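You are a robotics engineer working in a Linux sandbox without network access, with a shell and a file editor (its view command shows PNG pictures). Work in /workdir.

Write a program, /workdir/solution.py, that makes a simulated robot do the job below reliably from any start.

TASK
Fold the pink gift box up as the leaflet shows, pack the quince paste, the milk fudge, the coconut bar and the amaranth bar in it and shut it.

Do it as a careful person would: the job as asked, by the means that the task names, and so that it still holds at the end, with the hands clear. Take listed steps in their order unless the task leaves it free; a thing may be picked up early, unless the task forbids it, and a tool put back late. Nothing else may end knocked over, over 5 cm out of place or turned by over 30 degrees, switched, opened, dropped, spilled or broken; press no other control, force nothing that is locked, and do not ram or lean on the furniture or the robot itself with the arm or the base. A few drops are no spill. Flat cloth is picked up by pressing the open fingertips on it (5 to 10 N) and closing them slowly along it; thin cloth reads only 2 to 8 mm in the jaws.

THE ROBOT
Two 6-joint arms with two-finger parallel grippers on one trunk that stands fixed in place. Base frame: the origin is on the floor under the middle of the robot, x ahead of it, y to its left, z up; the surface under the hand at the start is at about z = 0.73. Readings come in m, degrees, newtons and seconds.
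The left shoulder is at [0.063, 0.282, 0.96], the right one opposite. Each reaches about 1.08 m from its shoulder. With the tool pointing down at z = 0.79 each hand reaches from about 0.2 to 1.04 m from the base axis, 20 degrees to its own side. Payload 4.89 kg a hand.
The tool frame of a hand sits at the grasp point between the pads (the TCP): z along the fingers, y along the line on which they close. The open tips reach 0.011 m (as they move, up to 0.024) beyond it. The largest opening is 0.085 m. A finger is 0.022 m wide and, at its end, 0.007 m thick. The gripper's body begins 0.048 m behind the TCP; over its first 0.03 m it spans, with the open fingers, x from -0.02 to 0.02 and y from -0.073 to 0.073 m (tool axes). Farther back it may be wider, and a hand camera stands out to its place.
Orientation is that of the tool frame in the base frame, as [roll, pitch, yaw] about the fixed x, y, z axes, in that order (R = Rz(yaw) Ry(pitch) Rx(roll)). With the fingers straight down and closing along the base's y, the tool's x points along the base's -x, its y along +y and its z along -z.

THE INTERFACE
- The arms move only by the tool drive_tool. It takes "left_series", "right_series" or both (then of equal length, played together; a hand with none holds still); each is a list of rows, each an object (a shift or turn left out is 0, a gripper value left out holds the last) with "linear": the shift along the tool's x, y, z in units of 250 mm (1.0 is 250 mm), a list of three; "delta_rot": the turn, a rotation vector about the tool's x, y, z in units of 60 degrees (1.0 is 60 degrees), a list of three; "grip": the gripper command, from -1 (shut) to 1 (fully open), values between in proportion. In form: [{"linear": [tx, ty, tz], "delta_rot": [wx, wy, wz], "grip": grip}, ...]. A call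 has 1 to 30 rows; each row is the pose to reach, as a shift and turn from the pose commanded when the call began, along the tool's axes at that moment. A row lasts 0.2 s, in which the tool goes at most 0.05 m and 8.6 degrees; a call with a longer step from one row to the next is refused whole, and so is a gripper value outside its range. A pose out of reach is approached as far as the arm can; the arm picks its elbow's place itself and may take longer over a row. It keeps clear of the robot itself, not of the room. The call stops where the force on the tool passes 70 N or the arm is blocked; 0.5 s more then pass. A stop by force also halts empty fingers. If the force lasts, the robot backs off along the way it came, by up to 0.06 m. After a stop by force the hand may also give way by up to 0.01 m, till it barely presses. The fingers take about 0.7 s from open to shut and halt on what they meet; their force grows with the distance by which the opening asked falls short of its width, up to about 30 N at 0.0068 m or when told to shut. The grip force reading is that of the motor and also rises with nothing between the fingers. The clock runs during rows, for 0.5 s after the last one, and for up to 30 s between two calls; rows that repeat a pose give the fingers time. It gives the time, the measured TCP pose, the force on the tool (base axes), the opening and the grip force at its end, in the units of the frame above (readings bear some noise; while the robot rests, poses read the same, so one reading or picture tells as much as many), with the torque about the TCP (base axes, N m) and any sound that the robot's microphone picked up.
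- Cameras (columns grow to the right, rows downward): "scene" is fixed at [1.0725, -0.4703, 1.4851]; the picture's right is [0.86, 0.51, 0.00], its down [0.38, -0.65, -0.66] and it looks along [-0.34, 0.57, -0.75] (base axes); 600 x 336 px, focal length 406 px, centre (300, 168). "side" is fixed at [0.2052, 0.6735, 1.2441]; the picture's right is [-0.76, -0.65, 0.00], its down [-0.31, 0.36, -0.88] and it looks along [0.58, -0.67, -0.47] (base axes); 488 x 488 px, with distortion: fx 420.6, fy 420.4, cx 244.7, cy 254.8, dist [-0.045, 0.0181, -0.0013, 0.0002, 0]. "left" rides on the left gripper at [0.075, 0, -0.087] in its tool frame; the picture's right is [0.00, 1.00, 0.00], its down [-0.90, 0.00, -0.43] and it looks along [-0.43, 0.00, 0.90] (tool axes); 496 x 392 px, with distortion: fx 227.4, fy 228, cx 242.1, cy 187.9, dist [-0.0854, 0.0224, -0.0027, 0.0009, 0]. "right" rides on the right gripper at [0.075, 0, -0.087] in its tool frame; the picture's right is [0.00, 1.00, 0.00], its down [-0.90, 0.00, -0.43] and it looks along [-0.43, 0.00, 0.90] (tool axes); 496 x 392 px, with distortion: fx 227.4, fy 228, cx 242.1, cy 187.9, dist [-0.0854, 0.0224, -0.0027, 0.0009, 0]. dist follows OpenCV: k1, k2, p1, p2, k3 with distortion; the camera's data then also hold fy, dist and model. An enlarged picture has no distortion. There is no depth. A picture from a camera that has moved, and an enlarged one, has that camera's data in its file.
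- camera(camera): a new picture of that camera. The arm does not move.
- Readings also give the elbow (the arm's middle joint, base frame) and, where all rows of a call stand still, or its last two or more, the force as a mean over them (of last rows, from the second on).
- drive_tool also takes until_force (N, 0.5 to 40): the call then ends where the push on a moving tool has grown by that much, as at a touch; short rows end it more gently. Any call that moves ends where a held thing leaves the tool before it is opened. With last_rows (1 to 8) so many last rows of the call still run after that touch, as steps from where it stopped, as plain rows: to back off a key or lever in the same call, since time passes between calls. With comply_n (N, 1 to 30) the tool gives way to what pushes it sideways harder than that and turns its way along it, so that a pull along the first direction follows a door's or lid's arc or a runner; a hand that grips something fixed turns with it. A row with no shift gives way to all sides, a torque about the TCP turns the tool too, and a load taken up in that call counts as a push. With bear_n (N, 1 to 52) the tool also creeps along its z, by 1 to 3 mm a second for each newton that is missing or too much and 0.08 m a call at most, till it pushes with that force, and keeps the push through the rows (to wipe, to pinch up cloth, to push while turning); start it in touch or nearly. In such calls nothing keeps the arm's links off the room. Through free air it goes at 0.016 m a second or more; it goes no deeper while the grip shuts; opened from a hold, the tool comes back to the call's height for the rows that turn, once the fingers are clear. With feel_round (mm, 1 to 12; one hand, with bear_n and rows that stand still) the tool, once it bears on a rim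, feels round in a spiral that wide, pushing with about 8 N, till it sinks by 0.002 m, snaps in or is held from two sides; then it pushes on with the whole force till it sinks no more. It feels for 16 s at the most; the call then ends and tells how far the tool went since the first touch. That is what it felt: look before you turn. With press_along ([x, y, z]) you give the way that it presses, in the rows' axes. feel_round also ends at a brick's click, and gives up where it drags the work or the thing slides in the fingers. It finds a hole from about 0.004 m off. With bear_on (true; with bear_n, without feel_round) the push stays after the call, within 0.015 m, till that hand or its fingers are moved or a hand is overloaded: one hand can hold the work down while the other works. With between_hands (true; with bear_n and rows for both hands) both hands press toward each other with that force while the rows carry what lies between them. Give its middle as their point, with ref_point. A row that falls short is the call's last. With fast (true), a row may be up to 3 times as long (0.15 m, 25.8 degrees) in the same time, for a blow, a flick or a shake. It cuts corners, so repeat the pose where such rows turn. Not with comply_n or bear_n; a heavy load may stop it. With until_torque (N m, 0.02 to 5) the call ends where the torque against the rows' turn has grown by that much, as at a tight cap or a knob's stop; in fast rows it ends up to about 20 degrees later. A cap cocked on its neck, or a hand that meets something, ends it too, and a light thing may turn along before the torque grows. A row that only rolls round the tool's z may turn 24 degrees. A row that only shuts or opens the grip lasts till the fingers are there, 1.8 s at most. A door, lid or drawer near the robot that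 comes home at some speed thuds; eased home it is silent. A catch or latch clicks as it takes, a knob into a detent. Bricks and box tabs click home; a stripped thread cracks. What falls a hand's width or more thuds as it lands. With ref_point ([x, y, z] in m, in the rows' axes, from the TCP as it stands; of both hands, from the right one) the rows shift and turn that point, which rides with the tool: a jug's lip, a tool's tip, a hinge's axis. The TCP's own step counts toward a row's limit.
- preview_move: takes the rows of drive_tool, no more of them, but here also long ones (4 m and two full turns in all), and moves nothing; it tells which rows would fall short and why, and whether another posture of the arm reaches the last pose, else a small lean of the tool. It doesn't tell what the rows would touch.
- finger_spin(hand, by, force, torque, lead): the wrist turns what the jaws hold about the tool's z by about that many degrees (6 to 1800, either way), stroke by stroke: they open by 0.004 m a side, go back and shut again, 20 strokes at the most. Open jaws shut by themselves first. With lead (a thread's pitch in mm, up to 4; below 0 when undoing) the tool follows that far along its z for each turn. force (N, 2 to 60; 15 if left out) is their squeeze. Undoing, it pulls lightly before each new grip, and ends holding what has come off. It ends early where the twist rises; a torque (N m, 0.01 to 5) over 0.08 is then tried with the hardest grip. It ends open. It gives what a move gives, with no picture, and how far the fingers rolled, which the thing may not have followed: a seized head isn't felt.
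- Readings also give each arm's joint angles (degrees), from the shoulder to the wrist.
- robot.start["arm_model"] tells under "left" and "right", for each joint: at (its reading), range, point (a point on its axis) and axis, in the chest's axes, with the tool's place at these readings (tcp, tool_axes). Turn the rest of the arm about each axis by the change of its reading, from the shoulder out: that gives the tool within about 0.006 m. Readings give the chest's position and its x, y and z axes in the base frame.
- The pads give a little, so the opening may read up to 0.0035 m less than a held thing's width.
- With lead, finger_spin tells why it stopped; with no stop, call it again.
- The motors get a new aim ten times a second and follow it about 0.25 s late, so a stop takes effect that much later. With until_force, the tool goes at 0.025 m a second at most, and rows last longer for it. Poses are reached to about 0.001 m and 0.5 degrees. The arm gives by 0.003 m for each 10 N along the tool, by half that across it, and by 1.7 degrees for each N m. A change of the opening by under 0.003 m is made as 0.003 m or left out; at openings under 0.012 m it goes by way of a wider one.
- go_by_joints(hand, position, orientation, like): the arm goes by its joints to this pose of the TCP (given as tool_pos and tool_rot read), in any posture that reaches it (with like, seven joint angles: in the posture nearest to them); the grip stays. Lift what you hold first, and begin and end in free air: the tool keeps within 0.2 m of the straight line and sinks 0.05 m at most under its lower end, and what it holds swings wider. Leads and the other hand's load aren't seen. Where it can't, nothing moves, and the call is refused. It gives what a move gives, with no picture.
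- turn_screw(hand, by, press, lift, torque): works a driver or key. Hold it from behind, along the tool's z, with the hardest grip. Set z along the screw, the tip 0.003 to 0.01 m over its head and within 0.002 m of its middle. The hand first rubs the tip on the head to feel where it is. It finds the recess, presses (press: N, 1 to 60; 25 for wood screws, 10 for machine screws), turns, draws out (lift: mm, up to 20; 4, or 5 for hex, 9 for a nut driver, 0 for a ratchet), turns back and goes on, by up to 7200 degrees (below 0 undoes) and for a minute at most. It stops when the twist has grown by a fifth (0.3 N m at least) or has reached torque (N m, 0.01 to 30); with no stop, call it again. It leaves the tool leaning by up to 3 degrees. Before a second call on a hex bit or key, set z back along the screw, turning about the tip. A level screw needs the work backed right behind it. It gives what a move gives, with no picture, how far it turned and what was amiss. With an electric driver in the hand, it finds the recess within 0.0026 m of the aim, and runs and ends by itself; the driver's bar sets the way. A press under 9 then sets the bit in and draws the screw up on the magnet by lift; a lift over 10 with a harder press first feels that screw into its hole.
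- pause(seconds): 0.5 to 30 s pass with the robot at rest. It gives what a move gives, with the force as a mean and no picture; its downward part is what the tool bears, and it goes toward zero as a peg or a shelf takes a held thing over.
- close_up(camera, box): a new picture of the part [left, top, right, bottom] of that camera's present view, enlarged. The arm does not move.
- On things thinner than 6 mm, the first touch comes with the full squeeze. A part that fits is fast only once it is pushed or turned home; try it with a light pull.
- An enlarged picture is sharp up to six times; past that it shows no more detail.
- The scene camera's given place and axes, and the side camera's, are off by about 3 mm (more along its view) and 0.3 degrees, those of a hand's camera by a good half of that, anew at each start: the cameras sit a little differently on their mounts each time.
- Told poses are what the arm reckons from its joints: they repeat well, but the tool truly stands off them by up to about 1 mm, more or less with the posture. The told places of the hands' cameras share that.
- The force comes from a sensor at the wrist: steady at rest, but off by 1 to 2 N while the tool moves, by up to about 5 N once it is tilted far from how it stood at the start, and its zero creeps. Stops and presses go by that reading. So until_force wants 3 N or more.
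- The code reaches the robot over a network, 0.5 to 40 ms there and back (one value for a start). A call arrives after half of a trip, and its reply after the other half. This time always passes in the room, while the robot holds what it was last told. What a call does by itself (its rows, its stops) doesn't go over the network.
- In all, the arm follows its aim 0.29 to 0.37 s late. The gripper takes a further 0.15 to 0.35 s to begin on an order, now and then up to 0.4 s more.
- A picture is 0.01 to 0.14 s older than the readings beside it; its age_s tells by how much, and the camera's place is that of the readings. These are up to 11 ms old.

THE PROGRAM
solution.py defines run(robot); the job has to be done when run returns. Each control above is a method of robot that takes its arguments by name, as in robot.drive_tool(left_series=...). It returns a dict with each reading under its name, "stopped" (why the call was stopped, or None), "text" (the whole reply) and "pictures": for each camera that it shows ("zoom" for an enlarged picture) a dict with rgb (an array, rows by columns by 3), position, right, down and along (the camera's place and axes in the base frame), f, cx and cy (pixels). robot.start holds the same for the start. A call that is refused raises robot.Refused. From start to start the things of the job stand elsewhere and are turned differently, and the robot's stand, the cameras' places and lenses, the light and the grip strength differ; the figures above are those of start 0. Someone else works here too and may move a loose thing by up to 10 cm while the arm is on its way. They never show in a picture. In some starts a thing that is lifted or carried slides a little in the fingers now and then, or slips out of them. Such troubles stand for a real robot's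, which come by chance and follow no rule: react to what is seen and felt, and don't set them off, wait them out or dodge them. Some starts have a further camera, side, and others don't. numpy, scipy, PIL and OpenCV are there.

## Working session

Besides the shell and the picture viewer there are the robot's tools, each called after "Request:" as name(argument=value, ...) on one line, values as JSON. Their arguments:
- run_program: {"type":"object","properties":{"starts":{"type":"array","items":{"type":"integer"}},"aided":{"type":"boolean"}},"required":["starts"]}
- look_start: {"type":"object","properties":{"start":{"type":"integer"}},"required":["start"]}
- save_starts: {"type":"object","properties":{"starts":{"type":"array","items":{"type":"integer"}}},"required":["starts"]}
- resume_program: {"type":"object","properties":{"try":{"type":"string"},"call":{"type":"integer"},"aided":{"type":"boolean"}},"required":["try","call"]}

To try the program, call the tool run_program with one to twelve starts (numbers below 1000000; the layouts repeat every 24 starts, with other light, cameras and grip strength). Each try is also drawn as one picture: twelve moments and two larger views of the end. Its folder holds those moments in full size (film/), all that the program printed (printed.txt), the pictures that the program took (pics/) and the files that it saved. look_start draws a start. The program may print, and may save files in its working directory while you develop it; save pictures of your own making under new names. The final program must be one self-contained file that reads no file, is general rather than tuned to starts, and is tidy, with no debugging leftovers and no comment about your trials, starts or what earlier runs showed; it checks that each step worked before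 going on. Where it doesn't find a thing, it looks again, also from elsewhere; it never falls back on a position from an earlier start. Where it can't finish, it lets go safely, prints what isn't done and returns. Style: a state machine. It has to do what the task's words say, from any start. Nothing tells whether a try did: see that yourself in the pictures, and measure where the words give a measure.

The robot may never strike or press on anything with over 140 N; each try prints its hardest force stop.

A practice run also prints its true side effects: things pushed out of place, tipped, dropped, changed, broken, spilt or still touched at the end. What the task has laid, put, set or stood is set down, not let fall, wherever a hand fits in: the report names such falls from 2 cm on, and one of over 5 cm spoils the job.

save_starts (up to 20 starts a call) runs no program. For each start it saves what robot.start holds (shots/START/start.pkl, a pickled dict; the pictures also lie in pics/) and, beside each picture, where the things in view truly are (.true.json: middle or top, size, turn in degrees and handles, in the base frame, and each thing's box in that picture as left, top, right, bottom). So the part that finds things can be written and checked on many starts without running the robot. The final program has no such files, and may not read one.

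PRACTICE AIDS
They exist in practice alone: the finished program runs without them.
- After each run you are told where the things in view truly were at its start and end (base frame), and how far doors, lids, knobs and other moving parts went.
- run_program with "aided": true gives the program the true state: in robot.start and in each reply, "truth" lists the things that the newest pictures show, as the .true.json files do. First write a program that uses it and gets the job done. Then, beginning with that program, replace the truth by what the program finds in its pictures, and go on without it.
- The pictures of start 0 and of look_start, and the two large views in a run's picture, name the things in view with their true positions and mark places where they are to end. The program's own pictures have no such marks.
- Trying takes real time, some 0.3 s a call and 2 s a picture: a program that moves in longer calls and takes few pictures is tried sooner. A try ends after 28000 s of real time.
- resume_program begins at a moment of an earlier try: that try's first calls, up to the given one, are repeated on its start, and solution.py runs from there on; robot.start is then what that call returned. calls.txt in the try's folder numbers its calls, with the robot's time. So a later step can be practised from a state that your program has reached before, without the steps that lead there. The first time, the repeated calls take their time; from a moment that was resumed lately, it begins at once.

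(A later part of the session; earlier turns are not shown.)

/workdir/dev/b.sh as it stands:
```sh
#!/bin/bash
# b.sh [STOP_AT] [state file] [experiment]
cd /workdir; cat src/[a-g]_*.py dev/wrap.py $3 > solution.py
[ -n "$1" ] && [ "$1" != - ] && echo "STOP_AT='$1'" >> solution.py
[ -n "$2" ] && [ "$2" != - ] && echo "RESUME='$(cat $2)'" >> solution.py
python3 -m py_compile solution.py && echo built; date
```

```bash
cd /workdir; cut -c1-200 runs/080*/log.txt
```

```text
   ! 168 side_walls/rewrap_side_wall row 21 (right hand): the held thing left the tool r:z0.764 w20.5 F0.8
   ! 176 press_side_wall/bear  heard: click, click
#165 SIDE_WALLS 323s 595,-1,-89.4 e(-0,0,-1) row=90/? rwt=90/88 riw=90/91
   pinch_front_wall w=2.0 F=20.2
   ! 196 press_side_wall/bear  heard: click, click
#180 SIDE_WALLS 360s 595,-1,-89.4 e(-0,0,0) low=90/? lwt=90/? liw=90/89
#200 SLIDE 369s 634,-0,-90.0 e(-0,1,0)
   pick 220 qui l 58 20 w=54.1 F=1.2 ([0.691, 0.288, 0.739], -90.0) [-1. -3.]
#207 PACK 396s 634,-0,-90.0 e(-0,1,0) qui [-36.  25.] -3 (array([-35.,  22.,  11.]), 0)
   pick 243 mil r 58 20 w=54.8 F=7.6 ([0.715, -0.289, 0.739], 136.0) [ 1. -2.]
#230 PACK 425s 634,-0,-90.0 e(-0,1,0) mil [36. 26.] 0 (array([37., 22., 11.]), 0)
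   pick 266 coc r 58 6 w=58.1 F=6.0 ([0.803, -0.253, 0.739], 172.0) [ 0. -1.]
#253 PACK 457s 634,-0,-90.0 e(-0,1,0) coc [ 36. -15.] 0 (array([ 37., -18.,  11.]), 0)
   pick 289 ama l 58 6 w=55.4 F=9.6 ([0.84, 0.209, 0.739], -30.0) [-0. -1.]
#276 PACK 490s 634,-0,-89.9 e(-0,1,-0) ama [-37. -14.] 0 (array([-37., -18.,  11.]), 0)
   pinch_flap w=2.0 F=19.8
#303 WINGS 512s 634,-0,-89.9 e(-0,-1,-0) lw=90/83
   pinch_flap w=2.0 F=19.6
#312 WINGS 539s 634,-0,-89.9 e(-0,-2,-0) rw=93/83
#323 FLAP 564s 634,-0,-89.9 e(-0,-1,-0) l=0/-1 f=56/?
#333 LID 589s 634,-0,-89.9 e(1,-2,-0) l=90/? f=90/?
[589s #343] end
```

```bash
cd /workdir; cat src/f_moves.py src/d_scene.py
```

```text
# -------- Moving the blank --------------------------------------------------------------------------------------------

# The blank is folded with its front wall over the table's near edge, where a finger can get under the card.
OVERHANG_Y, INLAND_Y = 21, 64
BLANK_MIDDLE = np.array([0.0, 45.0, 0.0])
DRAG_LEAN = (14, -40, -40)
DRAG_SPOTS = ((172, 28), (172, -28), (112, 25), (108, -76), (108, 76), (100, 172), (42, 230), (42, -80))
# Round the box the hands come low in these rectangles; a sweet behind it would be awkward to fetch.
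HAND_ZONES = ((-232, 232, -60, 122), (55, 220, 212, 270), (-160, 160, 0, 420))


def footprint(frame, *bounds):
    """Base-frame points round a rectangle of a frame."""
    return frame.to_base(edge_points(rectangle(*bounds))[0])


def choose_site(table):
    """The place on the near edge that has most room either side, as the hand nearer to it sees it."""
    room = table.grid.gauge(table.behind_edge & ~table.bare)
    yaw = -90 - math.degrees(math.atan(table.edge[0]))
    sites = [BoxFrame((np.polyval(table.edge, y) + OVERHANG_Y / 1000, y, TABLE_HEIGHT), yaw, 1 if y < 0.025 else -1)
             for y in np.arange(-0.15, 0.151, 0.005)]
    return max(sites, key=lambda site: min(room(footprint(site, -285, 285, 0, 215)), 50) - abs(site.origin[1]))


def drag_plan(box, site):
    """The poses through which the blank is dragged. Large turns are made where it lies well on the table."""
    angle = wrapped(site.yaw - box.yaw)
    count = max(1, math.ceil(abs(angle) / 50))
    poses = [box]
    for stage in range(1, count):
        yaw = box.yaw + angle * stage / count
        poses.append(BoxFrame(site.to_base((0, 135, 0)) - turn(UP, yaw) @ BLANK_MIDDLE / 1000, yaw))
    return poses + [site.facing(1)]


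def between(first, last, share):
    """The blank's pose part of the way through a drag."""
    yaw = first.yaw + wrapped(last.yaw - first.yaw) * share
    middle = first.to_base(BLANK_MIDDLE) * (1 - share) + last.to_base(BLANK_MIDDLE) * share
    return BoxFrame(middle - turn(UP, yaw) @ BLANK_MIDDLE / 1000, yaw)


def swept_outlines(poses):
    """The ground that the blank passes over."""
    return [outline for first, last in zip(poses, poses[1:]) for share in np.linspace(0, 1, 15)
            for outline in folded(between(first, last, share), {}, OUTLINES).values()]


def drag_holds(arms, table, first, last, flat):
    """Where each hand is to press for a drag: on small outer panels that lie flat, as far apart as can be."""
    middle = BoxFrame(first.origin, -90 - wrapped(last.yaw - first.yaw) / 2)
    spots = np.array([(side * x, y, 0.0) for x, y in DRAG_SPOTS for side in (1, -1) if flat or y < 0])
    starts, ends = first.to_base(spots), last.to_base(spots)
    near_edge = np.minimum(table.inland(starts), table.inland(ends)) < 25
    holds, faults = {}, {}
    for frame in (middle, middle.mirror()):
        holds[frame.worker] = [BoxFrame(start, frame.yaw, frame.side).corner((0, 0, 0), DRAG_LEAN) for start in starts]
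        stretch = np.array([arms.stretch(frame.worker, hold) for hold in holds[frame.worker]])
        faults[frame.worker] = (stretch > ARM_REACH - 0.02) | near_edge
    crossed = np.minimum(starts[:, None, 1] - starts[:, 1], ends[:, None, 1] - ends[:, 1]) < 0.17
    span = np.linalg.norm(spots[:, None] - spots, axis=2) * ~(crossed | faults["left"][:, None] | faults["right"])
    if not span.any():
        raise Setback("the blank is out of reach")
    return {hand: holds[hand][index] for hand, index in zip(HANDS, np.unravel_index(span.argmax(), span.shape))}


def hover(arms, holds, height):
    arms.fly({hand: [(position + UP * height / 1000, axes, 0)] for hand, (position, axes, _) in holds.items()})


def drag_blank(arms, holds, first, last):
    """Both hands press on the blank and slide it from one pose to the other."""
    hover(arms, holds, 6)
    pressing = {"bear_n": 10, "press_along": (attitude(*DRAG_LEAN).T @ DOWN).tolist()}
    arms.move({hand: [(*arms.aim[hand], None)] * 8 for hand in HANDS}, **pressing)
    arms.settle(*HANDS)
    poses = [between(first, last, share) for share in np.linspace(0, 1, 17)[1:]]
    arms.move({hand: [(pose.to_base(first.from_base(position)), pose.axes @ first.axes.T @ axes, None)
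                      for pose in poses] for hand, (position, axes) in arms.aim.items()}, **pressing)
    arms.lift_off(*HANDS)
    arms.fly({hand: [arms.raised(hand, 50)] for hand in HANDS})


# -------- Moving the sweets -------------------------------------------------------------------------------------------

FINGER_ROOM, JAW_STEP = 12, 3.1
# How far (mm) the jaws close past each sweet's length or width: a steady hold that leaves no dent.
SQUASH = {"quince paste": {SWEET_LENGTH: 4.8, SWEET_WIDTH: 3.6}, "milk fudge": {SWEET_LENGTH: 6.5, SWEET_WIDTH: 4.5},
          "coconut bar": {SWEET_LENGTH: 2.9, SWEET_WIDTH: 2.6}, "amaranth bar": {SWEET_LENGTH: 6.5, SWEET_WIDTH: 4.8}}
LEAST_SQUEEZE = 0.4
BACK_ROW, FRONT_ROW, SLOT_X = 24.5, -16.5, 35
# For the back row the hand leans further, away from the standing lid.
PACKING_TILTS = (20, 6)


class Grip(BoxFrame):
    """A way to take a sweet, by its ends or across. The jaws close along X; the hand leans toward its camera, at -Y."""

    def __init__(self, origin, yaw, hand, span, tilt):
        super().__init__(origin, yaw)
        self.hand, self.span, self.tilt = hand, span, tilt

    def at(self, height, width=None):
        """The waypoint with the jaws this far open, or holding the sweet."""
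        return *self.tips((0, 0, height + 8), (self.tilt, -90, -90), width or self.span)[:2], width

    def open_at(self, height):
        return self.at(height, self.span + 2 * FINGER_ROOM)

    def moved(self, origin, yaw):
        return Grip(origin, yaw, self.hand, self.span, self.tilt)

    def leaning(self, tilt):
        return Grip(self.origin, self.yaw, self.hand, self.span, tilt)

    def fingers(self):
        return footprint(self, -self.span / 2 - FINGER_ROOM - 8, self.span / 2 + FINGER_ROOM + 8, -16, 13)

    def body(self):
        """The ground under the knuckles and the camera."""
        return np.vstack([footprint(self, -73, 73, -25 - self.tilt, 20),
                          footprint(self, -22, 22, -100 - 2 * self.tilt, 0)])

    def sweep(self):
        """The ground under them while the camera turns toward the robot."""
        return np.vstack([self.moved(self.origin, yaw).body() for yaw in np.linspace(self.yaw, -90, 7)])


def grips_on(sweet, hands, tilts, spans=(SWEET_LENGTH, SWEET_WIDTH)):
    """The grips on a sweet that do not have the camera on the far side."""
    yaws = [(wrapped(sweet.yaw + 90 * (span < SWEET_LENGTH) + half + 90) - 90, span)
            for span in spans for half in (0, 180)]
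    return [Grip(sweet.origin, yaw, hand, span, tilt)
            for yaw, span in yaws if abs(yaw + 90) < 105 for hand in hands for tilt in tilts]


def holding(arms, hand):
    """Whether something is between the pads. The motor's reading is noisy, so a low one is taken again."""
    if arms.squeeze(hand) < LEAST_SQUEEZE:
        arms.wait(0.5)
    return arms.squeeze(hand) >= LEAST_SQUEEZE


def close_on_sweet(arms, grip, name):
    """Takes the sweet, keeping still until the jaws have settled; tells whether it is held."""
    arms.fly({grip.hand: [grip.open_at(0)]}, stride=16)
    position, axes, _ = grip.at(0)
    arms.move({grip.hand: [(position, axes, grip.span + 4)] * 3})
    for further in (0, JAW_STEP):
        arms.move({grip.hand: [(position, axes, grip.span - SQUASH[name][grip.span] - further)] * 12})
        arms.wait(0.5)
        if holding(arms, grip.hand):
            return True
    return False


def carry(arms, hand, way, **options):
    """Moves a sweet along a way, and stops if it slips out."""
    def watch():
        if not holding(arms, hand):
            raise Setback("the sweet has slipped out of the fingers")

    arms.fly({hand: way}, watch=watch, **options)
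    watch()


def set_down(arms, grip):
    """Sets the sweet on the table. If it seems to be gone, the fingers open just clear of where it may lie."""
    height = 0.5 if holding(arms, grip.hand) else 16
    arms.fly({grip.hand: [grip.at(height)]}, stride=14)
    arms.move({grip.hand: [grip.open_at(height)] * 2})
    arms.fly({grip.hand: [grip.open_at(90)]})


def put_back(arms, grip, way):
    """Goes back along the way of a sweet and sets it down where it was taken."""
    arms.settle(grip.hand)
    nearest = np.argmin([np.linalg.norm(waypoint[0] - arms.aim[grip.hand][0]) for waypoint in way])
    arms.fly({grip.hand: way[:max(nearest, 1)][::-1]})
    set_down(arms, grip)


def in_box(grip, box, x, y, z, roll=0):
    """A waypoint for a hand with a sweet. Rolling it keeps its knuckles off the side wall."""
    position, axes, _ = box.tips((x, y, z), (grip.tilt, -90, -90), SWEET_LENGTH)
    tips, rolled = box.to_base((x, y, z)), turn(box.axes[:, 1], -roll * box.side)
    return tips + rolled @ (position - tips), rolled @ axes, None


def way_to_box(grip, box, row):
    """Low over the table and well outside the wing, then in over the side wall."""
    x, y, _ = box.from_base(grip.origin)
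    side = math.copysign(1, x)
    stations = (side * max(abs(x), 225), y, 40), (side * 225, -10, 45), (side * 160, -15, 80), (SLOT_X, row - 15, 82, 6)
    return [grip.at(30), *(in_box(grip, box, *station) for station in stations)]


def way_into_box(grip, box, row, floor):
    return [in_box(grip, box, SLOT_X, row, z, 11) for z in (50, floor + 14.2)]


def release_in_box(arms, grip, box, row):
    arms.grip(grip.hand, SWEET_LENGTH + 5)
    arms.fly({grip.hand: [in_box(grip, box, 28, row - 5, 60, 11),
                          box.tips((SLOT_X, -5, 125), (6, -90, -90), SWEET_LENGTH + 5)]})


# -------- Seeing the table and the sweets -----------------------------------------------------------------------------

class Table:
    """The table round the blank: its near edge and where its top is bare."""

    def __init__(self, views, grid, box):
        self.grid = grid
        card = grown(grid.paint(folded(box, {}, OUTLINES).values()), 4)
        strangeness = np.min([self._strangeness([view for view in views if view.hand == hand], box, card)
                              for hand in HANDS], 0)
        self.edge = self._near_edge(np.where(card, np.nan, strangeness))
        self.behind_edge = self.inland(grid.points(TABLE_HEIGHT)) > 0
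        bare = strangeness < 0.09
        parts = cv2.connectedComponents(np.uint8(~grown(~grown(bare | card, 3), 3) & self.behind_edge))[1]
        self.bare = parts == np.bincount(parts[card & self.behind_edge]).argmax()

    def _strangeness(self, views, box, card):
        """How far each cell's tint is from that of the table next to the blank. Warm or cool light counts for less."""
        photo = blend([self.grid.photo(view, box.origin[2]) for view in views])
        photo = cv2.medianBlur(np.nan_to_num(photo, nan=9.0), 5)
        ring = grown(card, 20) & ~card & (photo[..., 2] < 9)
        if ring.sum() < 500:
            return np.full(card.shape, 9.0)
        redder, yellower, _ = cv2.split(photo - np.median(photo[ring], 0))
        return np.hypot(np.maximum(redder, -0.45 * redder), yellower - 0.7 * redder)

    def _near_edge(self, strangeness):
        """The line x = slope * y + offset along which the table's colour begins."""
        window = np.lib.stride_tricks.sliding_window_view(np.minimum(strangeness, 0.15), 8, 0)
        step = np.nan_to_num(window[..., :4].mean(-1) - window[..., 4:].mean(-1)) * (strangeness[:-7] < 3)
        rows = np.indices(step.shape)[0]
        best = (-math.inf,)
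        for slope in np.arange(-0.2, 0.2, 0.002):
            lines = np.int32(rows - slope * self.grid.y[:-7] / self.grid.step + 200.5)
            votes = np.bincount(lines.ravel(), step.ravel())
            best = max(best, (votes.max(), slope, self.grid.low[0] + (votes.argmax() - 196.5) * self.grid.step))
        return best[1:]

    def inland(self, points):
        """How far (mm) base-frame points lie behind the near edge."""
        return (points[..., 0] - np.polyval(self.edge, points[..., 1])) * 1000

    def open_ground(self):
        """Where something of a sweet's size has mostly bare table round it."""
        ring = abs(np.hypot(*(np.indices((49, 49)) - 24)) * self.grid.step - 0.041) < 0.006
        return self.behind_edge & (filtered(np.float32(self.bare | ~self.behind_edge), ring) > 0.55)


SWEET_LENGTH, SWEET_WIDTH, SWEET_HEIGHT = 58.0, 34.0, 17.0
# How much redder and yellower each sweet's ends are than its paper band, in the order of packing.
TINTS = {"quince paste": (0.68, 0.36), "milk fudge": (0.30, 0.42),
         "coconut bar": (0.21, 0.99), "amaranth bar": (0.12, 0.32)}
SWEET_EDGE = edge_points(rectangle(-29, 29, -17, 17))[0]


class Sweet(BoxFrame):
    """A sweet lying flat: X runs along it."""

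    def __init__(self, origin, yaw, score=0.0, tint=None):
        super().__init__(origin, yaw)
        self.score, self.tint = score, tint

    def outline(self):
        return self.to_base(SWEET_EDGE)


def search_sweets(views, grid, yaws, count, allowed=True, near=None):
    """The best matches for a pale band between two warm-coloured ends.

    From close to a place `near`, the sides show as well and make a sweet look broader."""
    photo = np.full((*grid.x.shape, 3), np.nan, np.float32)
    nearest = np.full(grid.x.shape, np.inf)
    for view in views:
        part = grid.photo(view, TABLE_HEIGHT + SWEET_HEIGHT / 2000)
        distance = np.hypot(grid.x - view.position[0], grid.y - view.position[1]) + ~(part[..., 2] > DARK)
        better = np.isfinite(part[..., 0]) & (distance < nearest)
        photo[better], nearest[better] = part[better], distance[better]
    seen = np.isfinite(nearest) & allowed
    redness, yellowness, brightness = cv2.split(np.nan_to_num(photo))
    warmth = yellowness + 0.15 * redness
    sight = UP if near is None else views[0].position - near
    reach = round(0.052 / grid.step)
    cells = np.dstack(np.indices((2 * reach + 1,) * 2) - reach) * grid.step * 1000
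    scores = []
    for yaw in yaws:
        along, across = (cells @ heading(yaw + quarter)[:2] for quarter in (0, 90))
        skew, side_skew = (sight @ heading(yaw + quarter) / sight[2] * SWEET_HEIGHT / 2 for quarter in (0, 90))
        long, wide = SWEET_LENGTH / 2 + abs(skew), SWEET_WIDTH / 2 + abs(side_skew)

        def share(value, low, high):
            return np.clip(np.minimum(value - low, high - value) / (grid.step * 1000) + 0.5, 0, 1)

        band = share(along + skew, -12, 12) * share(across, -wide, wide)
        pale, dull = filtered(brightness - warmth, band), filtered(warmth, band)
        cues = []
        for way in (1, -1):
            end = share(way * along, 12 - way * skew, long) * share(across, -wide, wide)
            beyond = share(way * along, 12 - way * skew, long + 7) * share(across, -wide - 7, wide + 7) - end
            flank = share(along + skew, -12, 12) * share(way * across, wide, wide + 7)
            warm = filtered(warmth, end)
            cues += [warm - dull, warm - filtered(warmth, beyond), pale - filtered(brightness - warmth, end),
                     filtered(brightness, band) - filtered(brightness, flank) + 0.1]
        scores.append(np.prod(np.maximum(cues, 0), 0) ** (1 / len(cues)))
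    score, angle = np.max(scores, 0) * seen, np.argmax(scores, 0)
    sweets = []
    for _ in range(count):
        cell = np.unravel_index(score.argmax(), score.shape)
        sweet = Sweet((*grid.place(cell), TABLE_HEIGHT), yaws[angle[cell]], score[cell])
        if sweet.score < 0.25:
            break
        ends, band = (grid.paint(sweet.to_base([(x, y, 0) for x, y in rectangle(*span, -12, 12)]) for span in spans)
                      for spans in (((16, 25), (-25, -16)), ((-9, 9),)))
        sweet.tint = (np.nanmedian(photo[ends], 0) - np.nanmedian(photo[band], 0))[:2]
        score[grown(grid.paint([sweet.outline()]), 0.015 / grid.step)] = 0
        sweets.append(sweet)
    return sweets


def confirm_sweet(view, sweet):
    """The exact pose of a sweet that lies about where it is thought to; None if it does not."""
    grid = Grid(sweet.origin - 0.07, sweet.origin + 0.07, 0.001)
    close = np.hypot(grid.x - sweet.origin[0], grid.y - sweet.origin[1]) < 0.016
    found = search_sweets([view], grid, sweet.yaw + np.arange(-15, 16, 3), 1, close, sweet.origin)
    return found[0] if found else None


def named(sweets, names):
    """Gives each sweet the name that suits its tint."""
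    order = min(permutations(names, len(sweets)),
                key=lambda order: sum(np.sum((sweet.tint - TINTS[name]) ** 2) for name, sweet in zip(order, sweets)))
    return dict(zip(order, sweets))
```

```bash
cd /workdir; cat src/c_vision.py
```

```text
# -------- Seeing the box ----------------------------------------------------------------------------------------------

DARK = 3.5
AREA = ((0.44, -0.6), (1.12, 0.6))


class View:
    """An enlarged picture from a hand's camera. Its channels: redness, yellowness and brightness, all logarithmic."""

    def __init__(self, hand, picture, mount=np.zeros(6)):
        self.hand, self.mount = hand, mount
        self.position = np.array(picture["position"], float)
        self.axes = np.column_stack([picture["right"], picture["down"], picture["along"]]).astype(float)
        self.focal, self.centre = picture["f"], np.array([picture["cx"], picture["cy"]]) - 0.5
        red, green, blue = cv2.split(np.log(cv2.GaussianBlur(np.float32(picture["rgb"]), (0, 0), 0.7) + 10))
        self.colour = cv2.merge([red - green, (red + green) / 2 - blue, (red + green + blue) / 3])

    def project(self, points, mount=None):
        """Pixels of base-frame points. `mount` corrects the camera's place (mm) and aim (degrees)."""
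        mount = self.mount if mount is None else mount
        seen = (points - self.position) @ self.axes - mount[:3] / 1000
        seen = seen + np.cross(seen, np.radians(mount[3:]))
        return self.centre + self.focal * seen[..., :2] / np.maximum(seen[..., 2:], 1e-3)

    def read(self, pixels):
        """The colours at an array (rows, columns, 2) of pixels; NaN outside the picture."""
        return cv2.remap(self.colour, np.float32(np.clip(pixels, -9, 9999)), None, cv2.INTER_LINEAR,
                         borderValue=(math.nan,) * 3)


class Eyes:
    """Takes pictures with the hands' cameras, enlarged round what matters."""

    def __init__(self, arms):
        self.arms = arms
        self.mounts = {hand: np.zeros(6) for hand in HANDS}
        self.whole = {hand: (View(hand, arms.robot.camera(camera=hand)["pictures"][hand]), *arms.pose(hand))
                      for hand in HANDS}

    def look(self, points, *hands):
        """Views from hands that have only just stopped."""
        self.arms.wait(0.5)
        return self.glance(points, *hands)

    def glance(self, points, *hands):
        views = []
        for hand in hands:
            whole, first, first_axes = self.whole[hand]
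            position, axes = self.arms.pose(hand)
            pixels = whole.project(first + (points - position) @ axes @ first_axes.T)
            frame = np.clip([pixels.min(0) - 12, pixels.max(0) + 12], 0, whole.colour.shape[1::-1])
            if np.any(frame[1] - frame[0] < 24):
                raise Setback(f"the {hand} camera does not show what it should")
            reply = self.arms.robot.close_up(camera=hand, box=np.int32(frame).ravel().tolist())
            views.append(View(hand, reply["pictures"]["zoom"], self.mounts[hand]))
        return views


class Grid:
    """A level raster in the base frame: rows along x, columns along y."""

    def __init__(self, low, high, step):
        self.low, self.step = np.array(low[:2], float), step
        self.x, self.y = np.meshgrid(np.arange(low[0], high[0], step), np.arange(low[1], high[1], step), indexing="ij")

    def points(self, height):
        return np.dstack([self.x, self.y, np.full_like(self.x, height)])

    def photo(self, view, height):
        return view.read(view.project(self.points(height)))

    def place(self, cell):
        return self.low + np.asarray(cell) * self.step

    def paint(self, outlines):
        """The cells inside any of these base-frame polygons."""
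        mask = np.zeros(self.x.shape, np.uint8)
        for outline in outlines:
            cells = (np.asarray(outline)[:, :2] - self.low) / self.step
            cv2.fillPoly(mask, [np.int32(np.round(cells[:, ::-1] * 16))], 1, shift=4)
        return mask > 0

    def gauge(self, mask):
        """A function that tells how near (mm) a set of base-frame points comes to these cells."""
        distance = np.minimum(cv2.distanceTransform(np.uint8(~mask), cv2.DIST_L2, 5), 999) * self.step * 1000

        def nearest(points):
            cells = np.clip(np.int32(np.round((points[..., :2] - self.low) / self.step)), 0, np.array(mask.shape) - 1)
            return distance[cells[..., 0], cells[..., 1]].min(-1)

        return nearest


def blend(photos):
    """The mean of the photos that show each cell; NaN where none does."""
    photos = np.array(photos)
    count = np.isfinite(photos).sum(0)
    return np.where(count > 0, np.nansum(photos, 0) / np.maximum(count, 1), np.nan).astype(np.float32)


def grown(mask, cells):
    return cv2.distanceTransform(np.uint8(~mask), cv2.DIST_L2, 5) <= cells


def filtered(image, kernel):
    """The mean of an image over a mask centred on each cell."""
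    return cv2.filter2D(image, -1, np.float32(kernel / kernel.sum()))


def silhouette(view, box, angles):
    """The panels' outlines as the camera sees them against the table."""
    return [view.position + (outline - view.position) * ((view.position[2] - box.origin[2])
                                                         / np.maximum(view.position[2] - outline[:, 2:], 0.02))
            for outline in folded(box, angles, OUTLINES).values()]


def search_box(views, guess, angles, yaws):
    """The box's rough pose: where its shape is redder than its surroundings by most.

    The whole area is searched; `guess` only gives the perspective under which standing panels are seen."""
    grid = Grid(*AREA, 0.004)
    photos = np.array([grid.photo(view, TABLE_HEIGHT) for view in views])
    redness = np.clip(photos[..., 0] - np.maximum(photos[..., 1] - 0.3, 0), -0.1, 0.25)
    redness = np.float32(np.nan_to_num(redness) / np.maximum(np.isfinite(redness).sum(0), 1))
    stamp = Grid(guess.origin - 70 * grid.step, guess.origin + 70.5 * grid.step, grid.step)
    best = (-math.inf, None)
    for yaw in yaws:
        shapes = [stamp.paint(silhouette(view, BoxFrame(guess.origin, yaw), angles)) for view in views]
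        contrast = sum(filtered(red, shape) - filtered(red, grown(shape, 6) & ~shape)
                       for red, shape in zip(redness, shapes))
        cell = np.unravel_index(contrast.argmax(), contrast.shape)
        if contrast[cell] > best[0]:
            best = contrast[cell], BoxFrame((*grid.place(cell), TABLE_HEIGHT), yaw)
    return best[1]


def edge_places(box, angles, out=0, along=0):
    """The base-frame places of all panels' edge points, moved this far (mm) out of each panel and along its edge."""
    parts = {name: points + out * outward + along * np.cross(outward, UP) for name, (points, outward) in EDGES.items()}
    return np.vstack(list(folded(box, angles, parts).values()))


def coverage(view, box, angles):
    """The pixels in which the camera would see card."""
    covered = np.zeros(view.colour.shape[:2], np.uint8)
    for outline in folded(box, angles, OUTLINES).values():
        cv2.fillPoly(covered, [np.int32(np.clip(view.project(outline), -4000, 4000) * 16)], 1, shift=4)
    return covered


def card_votes(view, box, angles):
    """For each pixel: 1 if it has the card's tint, -1 if it has another, 0 if it is too dark to tell."""
    redness, yellowness, brightness = cv2.split(view.colour)
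    sample = (coverage(view, box, angles) > 0) & (brightness > DARK) & (redness > 0.1)
    pink = np.median(view.colour[sample], 0) if sample.any() else (1.0, 0.0)
    return np.where((redness > 0.6 * pink[0]) & (yellowness < pink[1] + 0.17), 1, -1) * (brightness > DARK)


def likeliest(views, box, angles, settings):
    """The setting of some hinges under which the box's shape covers the pink in the views best."""
    votes = [card_votes(view, box, angles) for view in views]
    return max(settings, key=lambda setting: sum(np.sum(vote * coverage(view, box, {**angles, **setting}))
                                                 for view, vote in zip(views, votes)))


def in_place(views, box, angles):
    """Whether the box's shape covers the pink better where the box is thought to be than a little beside that."""
    votes = [card_votes(view, box, angles) for view in views]
    margins = []
    for shift in ((16, 0, 0), (-16, 0, 0), (0, 16, 0), (0, -16, 0)):
        beside = BoxFrame(box.to_base(shift), box.yaw)
        changes = [np.int8(coverage(view, box, angles)) - np.int8(coverage(view, beside, angles)) for view in views]
        margins.append(sum(np.sum(vote * change) for vote, change in zip(votes, changes))
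                       / max(1, sum(map(np.count_nonzero, changes))))
    return np.mean(margins) > 0.25 and min(margins) > -0.25


def edge_angle(view, box, angles, name):
    """A turned ear or wing stands against other card, so its angle is found from the contrast across its upper edge.

    Where no such edge stands out, it has not been turned."""
    points, outward = EDGES[name]
    upper = points[(outward[:, 1] * np.sign(points[:, 1]) > 0.6) & (abs(points[:, 0] - PANELS[name][1][0]) > 8)]

    def contrast(angle):
        pixels = view.project(folded(box, {**angles, name: angle}, {name: upper})[name])
        normal = unit(pixels[-1] - pixels[0])[::-1] * (1, -1)
        profile = view.read(pixels[:, None] + np.arange(-4, 5)[:, None] * normal)[..., 2]
        return np.median(np.nan_to_num(np.ptp(profile, axis=1)))

    contrasts = {angle: contrast(angle) for angle in range(30, 125, 3)}
    best = max(contrasts, key=contrasts.get)
    return best if contrasts[best] > 0.11 + 2 * np.median(list(contrasts.values())) else 0


def outline_marks(view, box, angles, reach):
    """Looks up to `reach` mm across the model's silhouette for the step from pink card to something else.

    Returns which edge points are on the silhouette, which of them were found, their pixels and normals."""
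    points = edge_places(box, angles)
    pixels = view.project(points)
    tangents = view.project(edge_places(box, angles, along=1)) - pixels
    tangents /= np.linalg.norm(tangents, axis=1, keepdims=True) + 1e-9
    normals = tangents[:, ::-1] * (1, -1)
    normals *= np.sign(np.sum(normals * (view.project(edge_places(box, angles, out=1)) - pixels), 1, keepdims=True))
    scale = view.focal / np.linalg.norm(points - view.position, axis=1)[:, None, None] / 1000

    def across(offsets, shift=0.0):
        return np.float32(pixels[:, None] + scale * (offsets[:, None] * normals[:, None] + shift * tangents[:, None]))

    probes = across(np.array([-4.0, 2.5, 5.0]))
    cover = cv2.remap(coverage(view, box, angles), probes, None, cv2.INTER_NEAREST, borderValue=2)
    on_outline = (cover == (1, 0, 0)).all(1)
    offsets = np.arange(-reach - 3, reach + 3.1, 0.5)
    profile = np.mean([view.read(across(offsets, shift)) for shift in (-1.5, 0, 1.5)], 0)
    smooth = cv2.blur(profile, (5, 1))
    drop = np.nan_to_num(smooth[:, :-6, 0] - smooth[:, 6:, 0])
    drop[~(smooth[:, 6:, 2] > DARK) | ~(smooth[:, :-6, 0] > 0.1) | ~(smooth[:, :-6, 1] < 0.45)] = 0
    near_peak = abs(np.arange(drop.shape[1]) - drop.argmax(1)[:, None]) < 7
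    weights = np.maximum(drop - drop.max(1, keepdims=True) * 0.6, 0) * near_peak
    found = on_outline & (drop.max(1) > 0.1)
    distance = weights @ offsets[3:-3] / (weights.sum(1) + 1e-9)
    return on_outline, found, pixels + scale[:, 0] * distance[:, None] * normals, normals / scale[:, 0]


def fit_box(views, box, angles, mounts=None):
    """Fits the box's pose and, if given, the cameras' mounts to the silhouette in the views.

    Returns the pose and the share of the silhouette that agrees with it."""
    hands = list(mounts or ())
    spread = np.r_[30, 30, 10, [1.5, 1.5, 2, 0.2, 0.2, 0.2] * len(hands)]

    def model(values):
        pose = BoxFrame(box.origin + (values[0] / 1000, values[1] / 1000, 0), box.yaw + values[2])
        return pose, dict(zip(hands, values[3:].reshape(-1, 6)))

    def misses(values, marks):
        pose, moved = model(values)
        points = edge_places(pose, angles)
        return np.concatenate([np.sum((view.project(points, moved.get(view.hand)) - pixels) * normals, 1)[found]
                               for view, (_, found, pixels, normals) in zip(views, marks)])

    values = np.zeros(len(spread))
    for reach in (14, 7, 4, 3):
        marks = [outline_marks(view, model(values)[0], angles, reach) for view in views]
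        for _ in range(4):
            miss = misses(values, marks)
            slopes = np.array([misses(values + step, marks) - miss for step in np.eye(len(values)) * 0.01]) * 100
            weighted = slopes * 0.3 / (1 + (miss * 4 / reach) ** 2)
            values -= np.linalg.solve(weighted @ slopes.T + np.diag(spread ** -2.0),
                                      weighted @ miss + values / spread ** 2)
    pose, moved = model(values)
    for hand in hands:
        mounts[hand][:] = moved[hand]
    return pose, np.sum(abs(misses(values, marks)) < 1.8) / max(40, sum(mark[0].sum() for mark in marks))


def box_points(box, *settings):
    """The corners of all panels under each of these settings of the hinges."""
    return np.vstack([outline for angles in settings for outline in folded(box, angles, OUTLINES).values()])
```

```bash
cd /workdir; dev/b.sh; awk 'length>120' src/*.py | head
```

```text
built
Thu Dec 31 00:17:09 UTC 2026
```

Request:
run_program(starts=[46,48,49,50,51,52,53,54,55,56,57,58], aided=true)

```text
start 46: the program ran to its end; ended at 618 s after 369 calls; force stops 0; side effects: none; picture: runs/081_start46/film.png
truly, at the start (base frame, m): pink gift box middle [0.771, -0.097, 0.731], turned -99.0 degrees; quince paste middle [0.939, 0.091, 0.739], turned -11.0 degrees; pink gift box inside top [0.775, -0.098, 0.732], turned -99.0 degrees; milk fudge middle [0.936, -0.335, 0.739], turned -94.0 degrees; coconut bar middle [0.845, -0.317, 0.739], turned -23.0 degrees; amaranth bar middle [0.752, 0.155, 0.739], turned -65.0 degrees; pink gift box left front ear middle [0.71, 0.02, 0.731], turned to -0.0 degrees (shut 90.0, open 0.0); pink gift box front wall middle [0.693, -0.085, 0.731], turned to 0.0 degrees (shut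 90.0, open 0.0); pink gift box left inner wall middle [0.797, 0.069, 0.731], turned to 0.0 degrees (shut 90.0, open 0.0); pink gift box left wall top middle [0.793, 0.042, 0.731], turned to 0.0 degrees (shut 90.0, open 0.0); pink gift box right inner wall middle [0.745, -0.263, 0.731], turned to 0.0 degrees (shut 90.0, open 0.0); pink gift box left outer wall middle [0.788, 0.014, 0.731], turned to -0.0 degrees (shut 90.0, open 0.0); pink gift box right front ear middle [0.677, -0.19, 0.731], turned to -0.0 degrees (shut 90.0, open 0.0); pink gift box right wall top middle [0.749, -0.236, 0.731], turned to 0.0 degrees (shut 90.0, open 0.0); brass wing nut middle [0.84, 0.347, 0.83], turned -90.0 degrees; pink gift box right outer wall middle [0.753, -0.208, 0.731], turned to -0.0 degrees (shut 90.0, open 0.0)
truly, at the end (base frame, m): pink gift box middle [0.68, -0.071, 0.731], turned -90.0 degrees; quince paste middle [0.698, -0.029, 0.741], turned 90.0 degrees; pink gift box inside top [0.684, -0.071, 0.732], turned -90.0 degrees; milk fudge middle [0.699, -0.106, 0.741], turned -89.0 degrees; coconut bar middle [0.66, -0.113, 0.741], turned -91.0 degrees; amaranth bar middle [0.659, -0.036, 0.741], turned -90.0 degrees; pink gift box right wall top middle [0.68, -0.155, 0.783], turned to 91.6 degrees (shut 90.0, open 0.0); pink gift box left wall top middle [0.679, 0.013, 0.783], turned to 91.7 degrees (shut 90.0, open 0.0); pink gift box right back ear middle [0.71, -0.154, 0.755], turned to 89.5 degrees (shut 90.0, open 0.0); pink gift box right outer wall middle [0.68, -0.157, 0.757], turned to 89.5 degrees (shut 90.0, open 0.0); pink gift box right lid wing middle [0.679, -0.149, 0.763], turned to 87.8 degrees (shut 90.0, open 0.0); pink gift box right inner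 wall middle [0.68, -0.152, 0.757], turned to 88.5 degrees (shut 90.0, open 0.0); pink gift box left outer wall middle [0.679, 0.015, 0.757], turned to 89.5 degrees (shut 90.0, open 0.0); pink gift box left lid wing middle [0.678, 0.007, 0.763], turned to 88.8 degrees (shut 90.0, open 0.0); pink gift box right front ear middle [0.65, -0.155, 0.756], turned to 89.5 degrees (shut 90.0, open 0.0); pink gift box left inner wall middle [0.68, 0.01, 0.757], turned to 87.5 degrees (shut 90.0, open 0.0)
truly, parts that move: pink gift box left front ear turns from 90 (shut) to 0 (open) degrees: -0 at the start, -27.7 to 158.6 on the way, 89.5 at the end; pink gift box front wall turns from 90 (shut) to 0 (open) degrees: 0 at the start, 0 to 149.5 on the way, 89.1 at the end; pink gift box left inner wall turns from 90 (shut) to 0 (open) degrees: 0 at the start, 0 to 105.7 on the way, 87.5 at the end; pink gift box left wall top turns from 90 (shut) to 0 (open) degrees: 0 at the start, -0.1 to 102.1 on the way, 91.7 at the end; pink gift box right inner wall turns from 90 (shut) to 0 (open) degrees: 0 at the start, 0 to 105.7 on the way, 88.5 at the end; pink gift box left outer wall turns from 90 (shut) to 0 (open) degrees: -0 at the start, -0 to 90.5 on the way, 89.5 at the end; pink gift box right front ear turns from 90 (shut) to 0 (open) degrees: -0 at the start, -27.7 to 161.4 on the way, 89.5 at the end; pink gift box right wall top turns from 90 (shut) to 0 (open) degrees: 0 at the start, 0 to 102 on the way, 91.6 at the end

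start 48: the program ran to its end; ended at 661 s after 391 calls; force stops 0; side effects: none; picture: runs/081_start48/film.png
truly, at the start (base frame, m): pink gift box middle [0.776, 0.06, 0.731], turned -116.0 degrees; quince paste middle [0.706, 0.416, 0.739], turned 152.0 degrees; pink gift box inside top [0.78, 0.058, 0.732], turned -116.0 degrees; milk fudge middle [0.698, -0.152, 0.739], turned 58.0 degrees; coconut bar middle [0.772, -0.17, 0.739], turned -116.0 degrees; amaranth bar middle [0.952, 0.301, 0.739], turned -13.0 degrees; pink gift box left front ear middle [0.752, 0.19, 0.731], turned to -0.0 degrees (shut 90.0, open 0.0); brass wing nut middle [0.84, 0.497, 0.83], turned -90.0 degrees; pink gift box right inner wall middle [0.703, -0.091, 0.731], turned to -0.0 degrees (shut 90.0, open 0.0); pink gift box right wall top middle [0.715, -0.066, 0.731], turned to -0.0 degrees (shut 90.0, open 0.0); pink gift box front wall middle [0.705, 0.095, 0.731], turned to 0.0 degrees (shut 90.0, open 0.0); pink gift box right front ear middle [0.659, -0.002, 0.731], turned to -0.0 degrees (shut 90.0, open 0.0); pink gift box right outer wall middle [0.727, -0.041, 0.731], turned to 0.0 degrees (shut 90.0, open 0.0); mill bridge middle [0.84, 0.561, 0.819], turned -90.0 degrees; pink gift box left inner wall middle [0.849, 0.212, 0.731], turned to 0.0 degrees (shut 90.0, open 0.0); pink gift box left wall top middle [0.837, 0.187, 0.731], turned to 0.0 degrees (shut 90.0, open 0.0)
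truly, at the end (base frame, m): pink gift box middle [0.682, 0.065, 0.731], turned -90.0 degrees; quince paste middle [0.703, 0.106, 0.741], turned 90.0 degrees; pink gift box inside top [0.686, 0.065, 0.732], turned -90.0 degrees; milk fudge middle [0.702, 0.029, 0.741], turned 90.0 degrees; coconut bar middle [0.66, 0.023, 0.741], turned -91.0 degrees; amaranth bar middle [0.662, 0.101, 0.741], turned -90.0 degrees; pink gift box left wall top middle [0.683, 0.149, 0.783], turned to 89.1 degrees (shut 90.0, open 0.0); pink gift box right wall top middle [0.682, -0.019, 0.783], turned to 89.4 degrees (shut 90.0, open 0.0); pink gift box left back ear middle [0.712, 0.149, 0.755], turned to 89.5 degrees (shut 90.0, open 0.0); pink gift box left outer wall middle [0.683, 0.151, 0.757], turned to 89.5 degrees (shut 90.0, open 0.0); pink gift box left lid wing middle [0.681, 0.143, 0.763], turned to 88.8 degrees (shut 90.0, open 0.0); pink gift box left inner wall middle [0.683, 0.146, 0.758], turned to 90.1 degrees (shut 90.0, open 0.0); pink gift box left front ear middle [0.652, 0.149, 0.756], turned to 89.5 degrees (shut 90.0, open 0.0); pink gift box right outer wall middle [0.682, -0.021, 0.757], turned to 89.5 degrees (shut 90.0, open 0.0); pink gift box right lid wing middle [0.68, -0.013, 0.763], turned to 88.8 degrees (shut 90.0, open 0.0); pink gift box right inner wall middle [0.682, -0.016, 0.758], turned to 89.9 degrees (shut 90.0, open 0.0)
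truly, parts that move: pink gift box left front ear turns from 90 (shut) to 0 (open) degrees: -0 at the start, -29 to 159.8 on the way, 89.5 at the end; pink gift box right inner wall turns from 90 (shut) to 0 (open) degrees: -0 at the start, -0 to 101.8 on the way, 89.9 at the end; pink gift box right wall top turns from 90 (shut) to 0 (open) degrees: -0 at the start, -0 to 102.8 on the way, 89.4 at the end; pink gift box front wall turns from 90 (shut) to 0 (open) degrees: 0 at the start, 0 to 150.5 on the way, 89.1 at the end; pink gift box right front ear turns from 90 (shut) to 0 (open) degrees: -0 at the start, -29 to 156.8 on the way, 89.5 at the end; pink gift box right outer wall turns from 90 (shut) to 0 (open) degrees: 0 at the start, 0 to 90.5 on the way, 89.5 at the end; pink gift box left inner wall turns from 90 (shut) to 0 (open) degrees: 0 at the start, 0 to 107.9 on the way, 90.1 at the end; pink gift box left wall top turns from 90 (shut) to 0 (open) degrees: 0 at the start, -0.1 to 89.1 on the way, 89.1 at the end

start 49: the program ran to its end; ended at 613 s after 361 calls; force stops 0; side effects: none; picture: runs/081_start49/film.png
truly, at the start (base frame, m): pink gift box middle [0.737, 0.099, 0.731], turned -124.0 degrees; quince paste middle [0.712, 0.44, 0.739], turned 75.0 degrees; pink gift box inside top [0.74, 0.097, 0.732], turned -124.0 degrees; milk fudge middle [0.975, -0.126, 0.739], turned -92.0 degrees; coconut bar middle [0.758, -0.179, 0.739], turned -55.0 degrees; amaranth bar middle [0.991, 0.227, 0.739], turned 178.0 degrees; pink gift box right inner wall middle [0.642, -0.04, 0.731], turned to 0.0 degrees (shut 90.0, open 0.0); pink gift box right wall top middle [0.658, -0.017, 0.731], turned to 0.0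 degrees (shut 90.0, open 0.0); pink gift box left front ear middle [0.732, 0.231, 0.731], turned to -0.0 degrees (shut 90.0, open 0.0); brass wing nut middle [0.84, 0.497, 0.83], turned -90.0 degrees; pink gift box right outer wall middle [0.674, 0.006, 0.731], turned to -0.0 degrees (shut 90.0, open 0.0); pink gift box front wall middle [0.671, 0.143, 0.731], turned to 0.0 degrees (shut 90.0, open 0.0); pink gift box right front ear middle [0.612, 0.054, 0.731], turned to -0.0 degrees (shut 90.0, open 0.0); pink gift box right back ear middle [0.741, -0.033, 0.731], turned to 0.0 degrees (shut 90.0, open 0.0); mill bridge middle [0.84, 0.561, 0.819], turned -90.0 degrees; pink gift box left outer wall middle [0.8, 0.191, 0.731], turned to -0.0 degrees (shut 90.0, open 0.0)
truly, at the end (base frame, m): pink gift box middle [0.681, 0.105, 0.731], turned -90.0 degrees; quince paste middle [0.702, 0.147, 0.741], turned 89.0 degrees; pink gift box inside top [0.685, 0.105, 0.732], turned -90.0 degrees; milk fudge middle [0.702, 0.07, 0.741], turned -90.0 degrees; coconut bar middle [0.662, 0.066, 0.741], turned -91.0 degrees; amaranth bar middle [0.663, 0.143, 0.741], turned -90.0 degrees; pink gift box left wall top middle [0.682, 0.189, 0.783], turned to 91.1 degrees (shut 90.0, open 0.0); pink gift box right wall top middle [0.681, 0.021, 0.783], turned to 90.9 degrees (shut 90.0, open 0.0); pink gift box left back ear middle [0.711, 0.189, 0.755], turned to 89.5 degrees (shut 90.0, open 0.0); pink gift box left outer wall middle [0.682, 0.191, 0.757], turned to 89.5 degrees (shut 90.0, open 0.0); pink gift box left lid wing middle [0.68, 0.183, 0.763], turned to 88.6 degrees (shut 90.0, open 0.0); pink gift box left inner wall middle [0.682, 0.186, 0.757], turned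 to 88.2 degrees (shut 90.0, open 0.0); pink gift box right lid wing middle [0.68, 0.027, 0.763], turned to 87.7 degrees (shut 90.0, open 0.0); pink gift box right outer wall middle [0.681, 0.019, 0.757], turned to 89.5 degrees (shut 90.0, open 0.0); pink gift box left front ear middle [0.651, 0.189, 0.756], turned to 89.5 degrees (shut 90.0, open 0.0); pink gift box right inner wall middle [0.681, 0.024, 0.757], turned to 89.3 degrees (shut 90.0, open 0.0)
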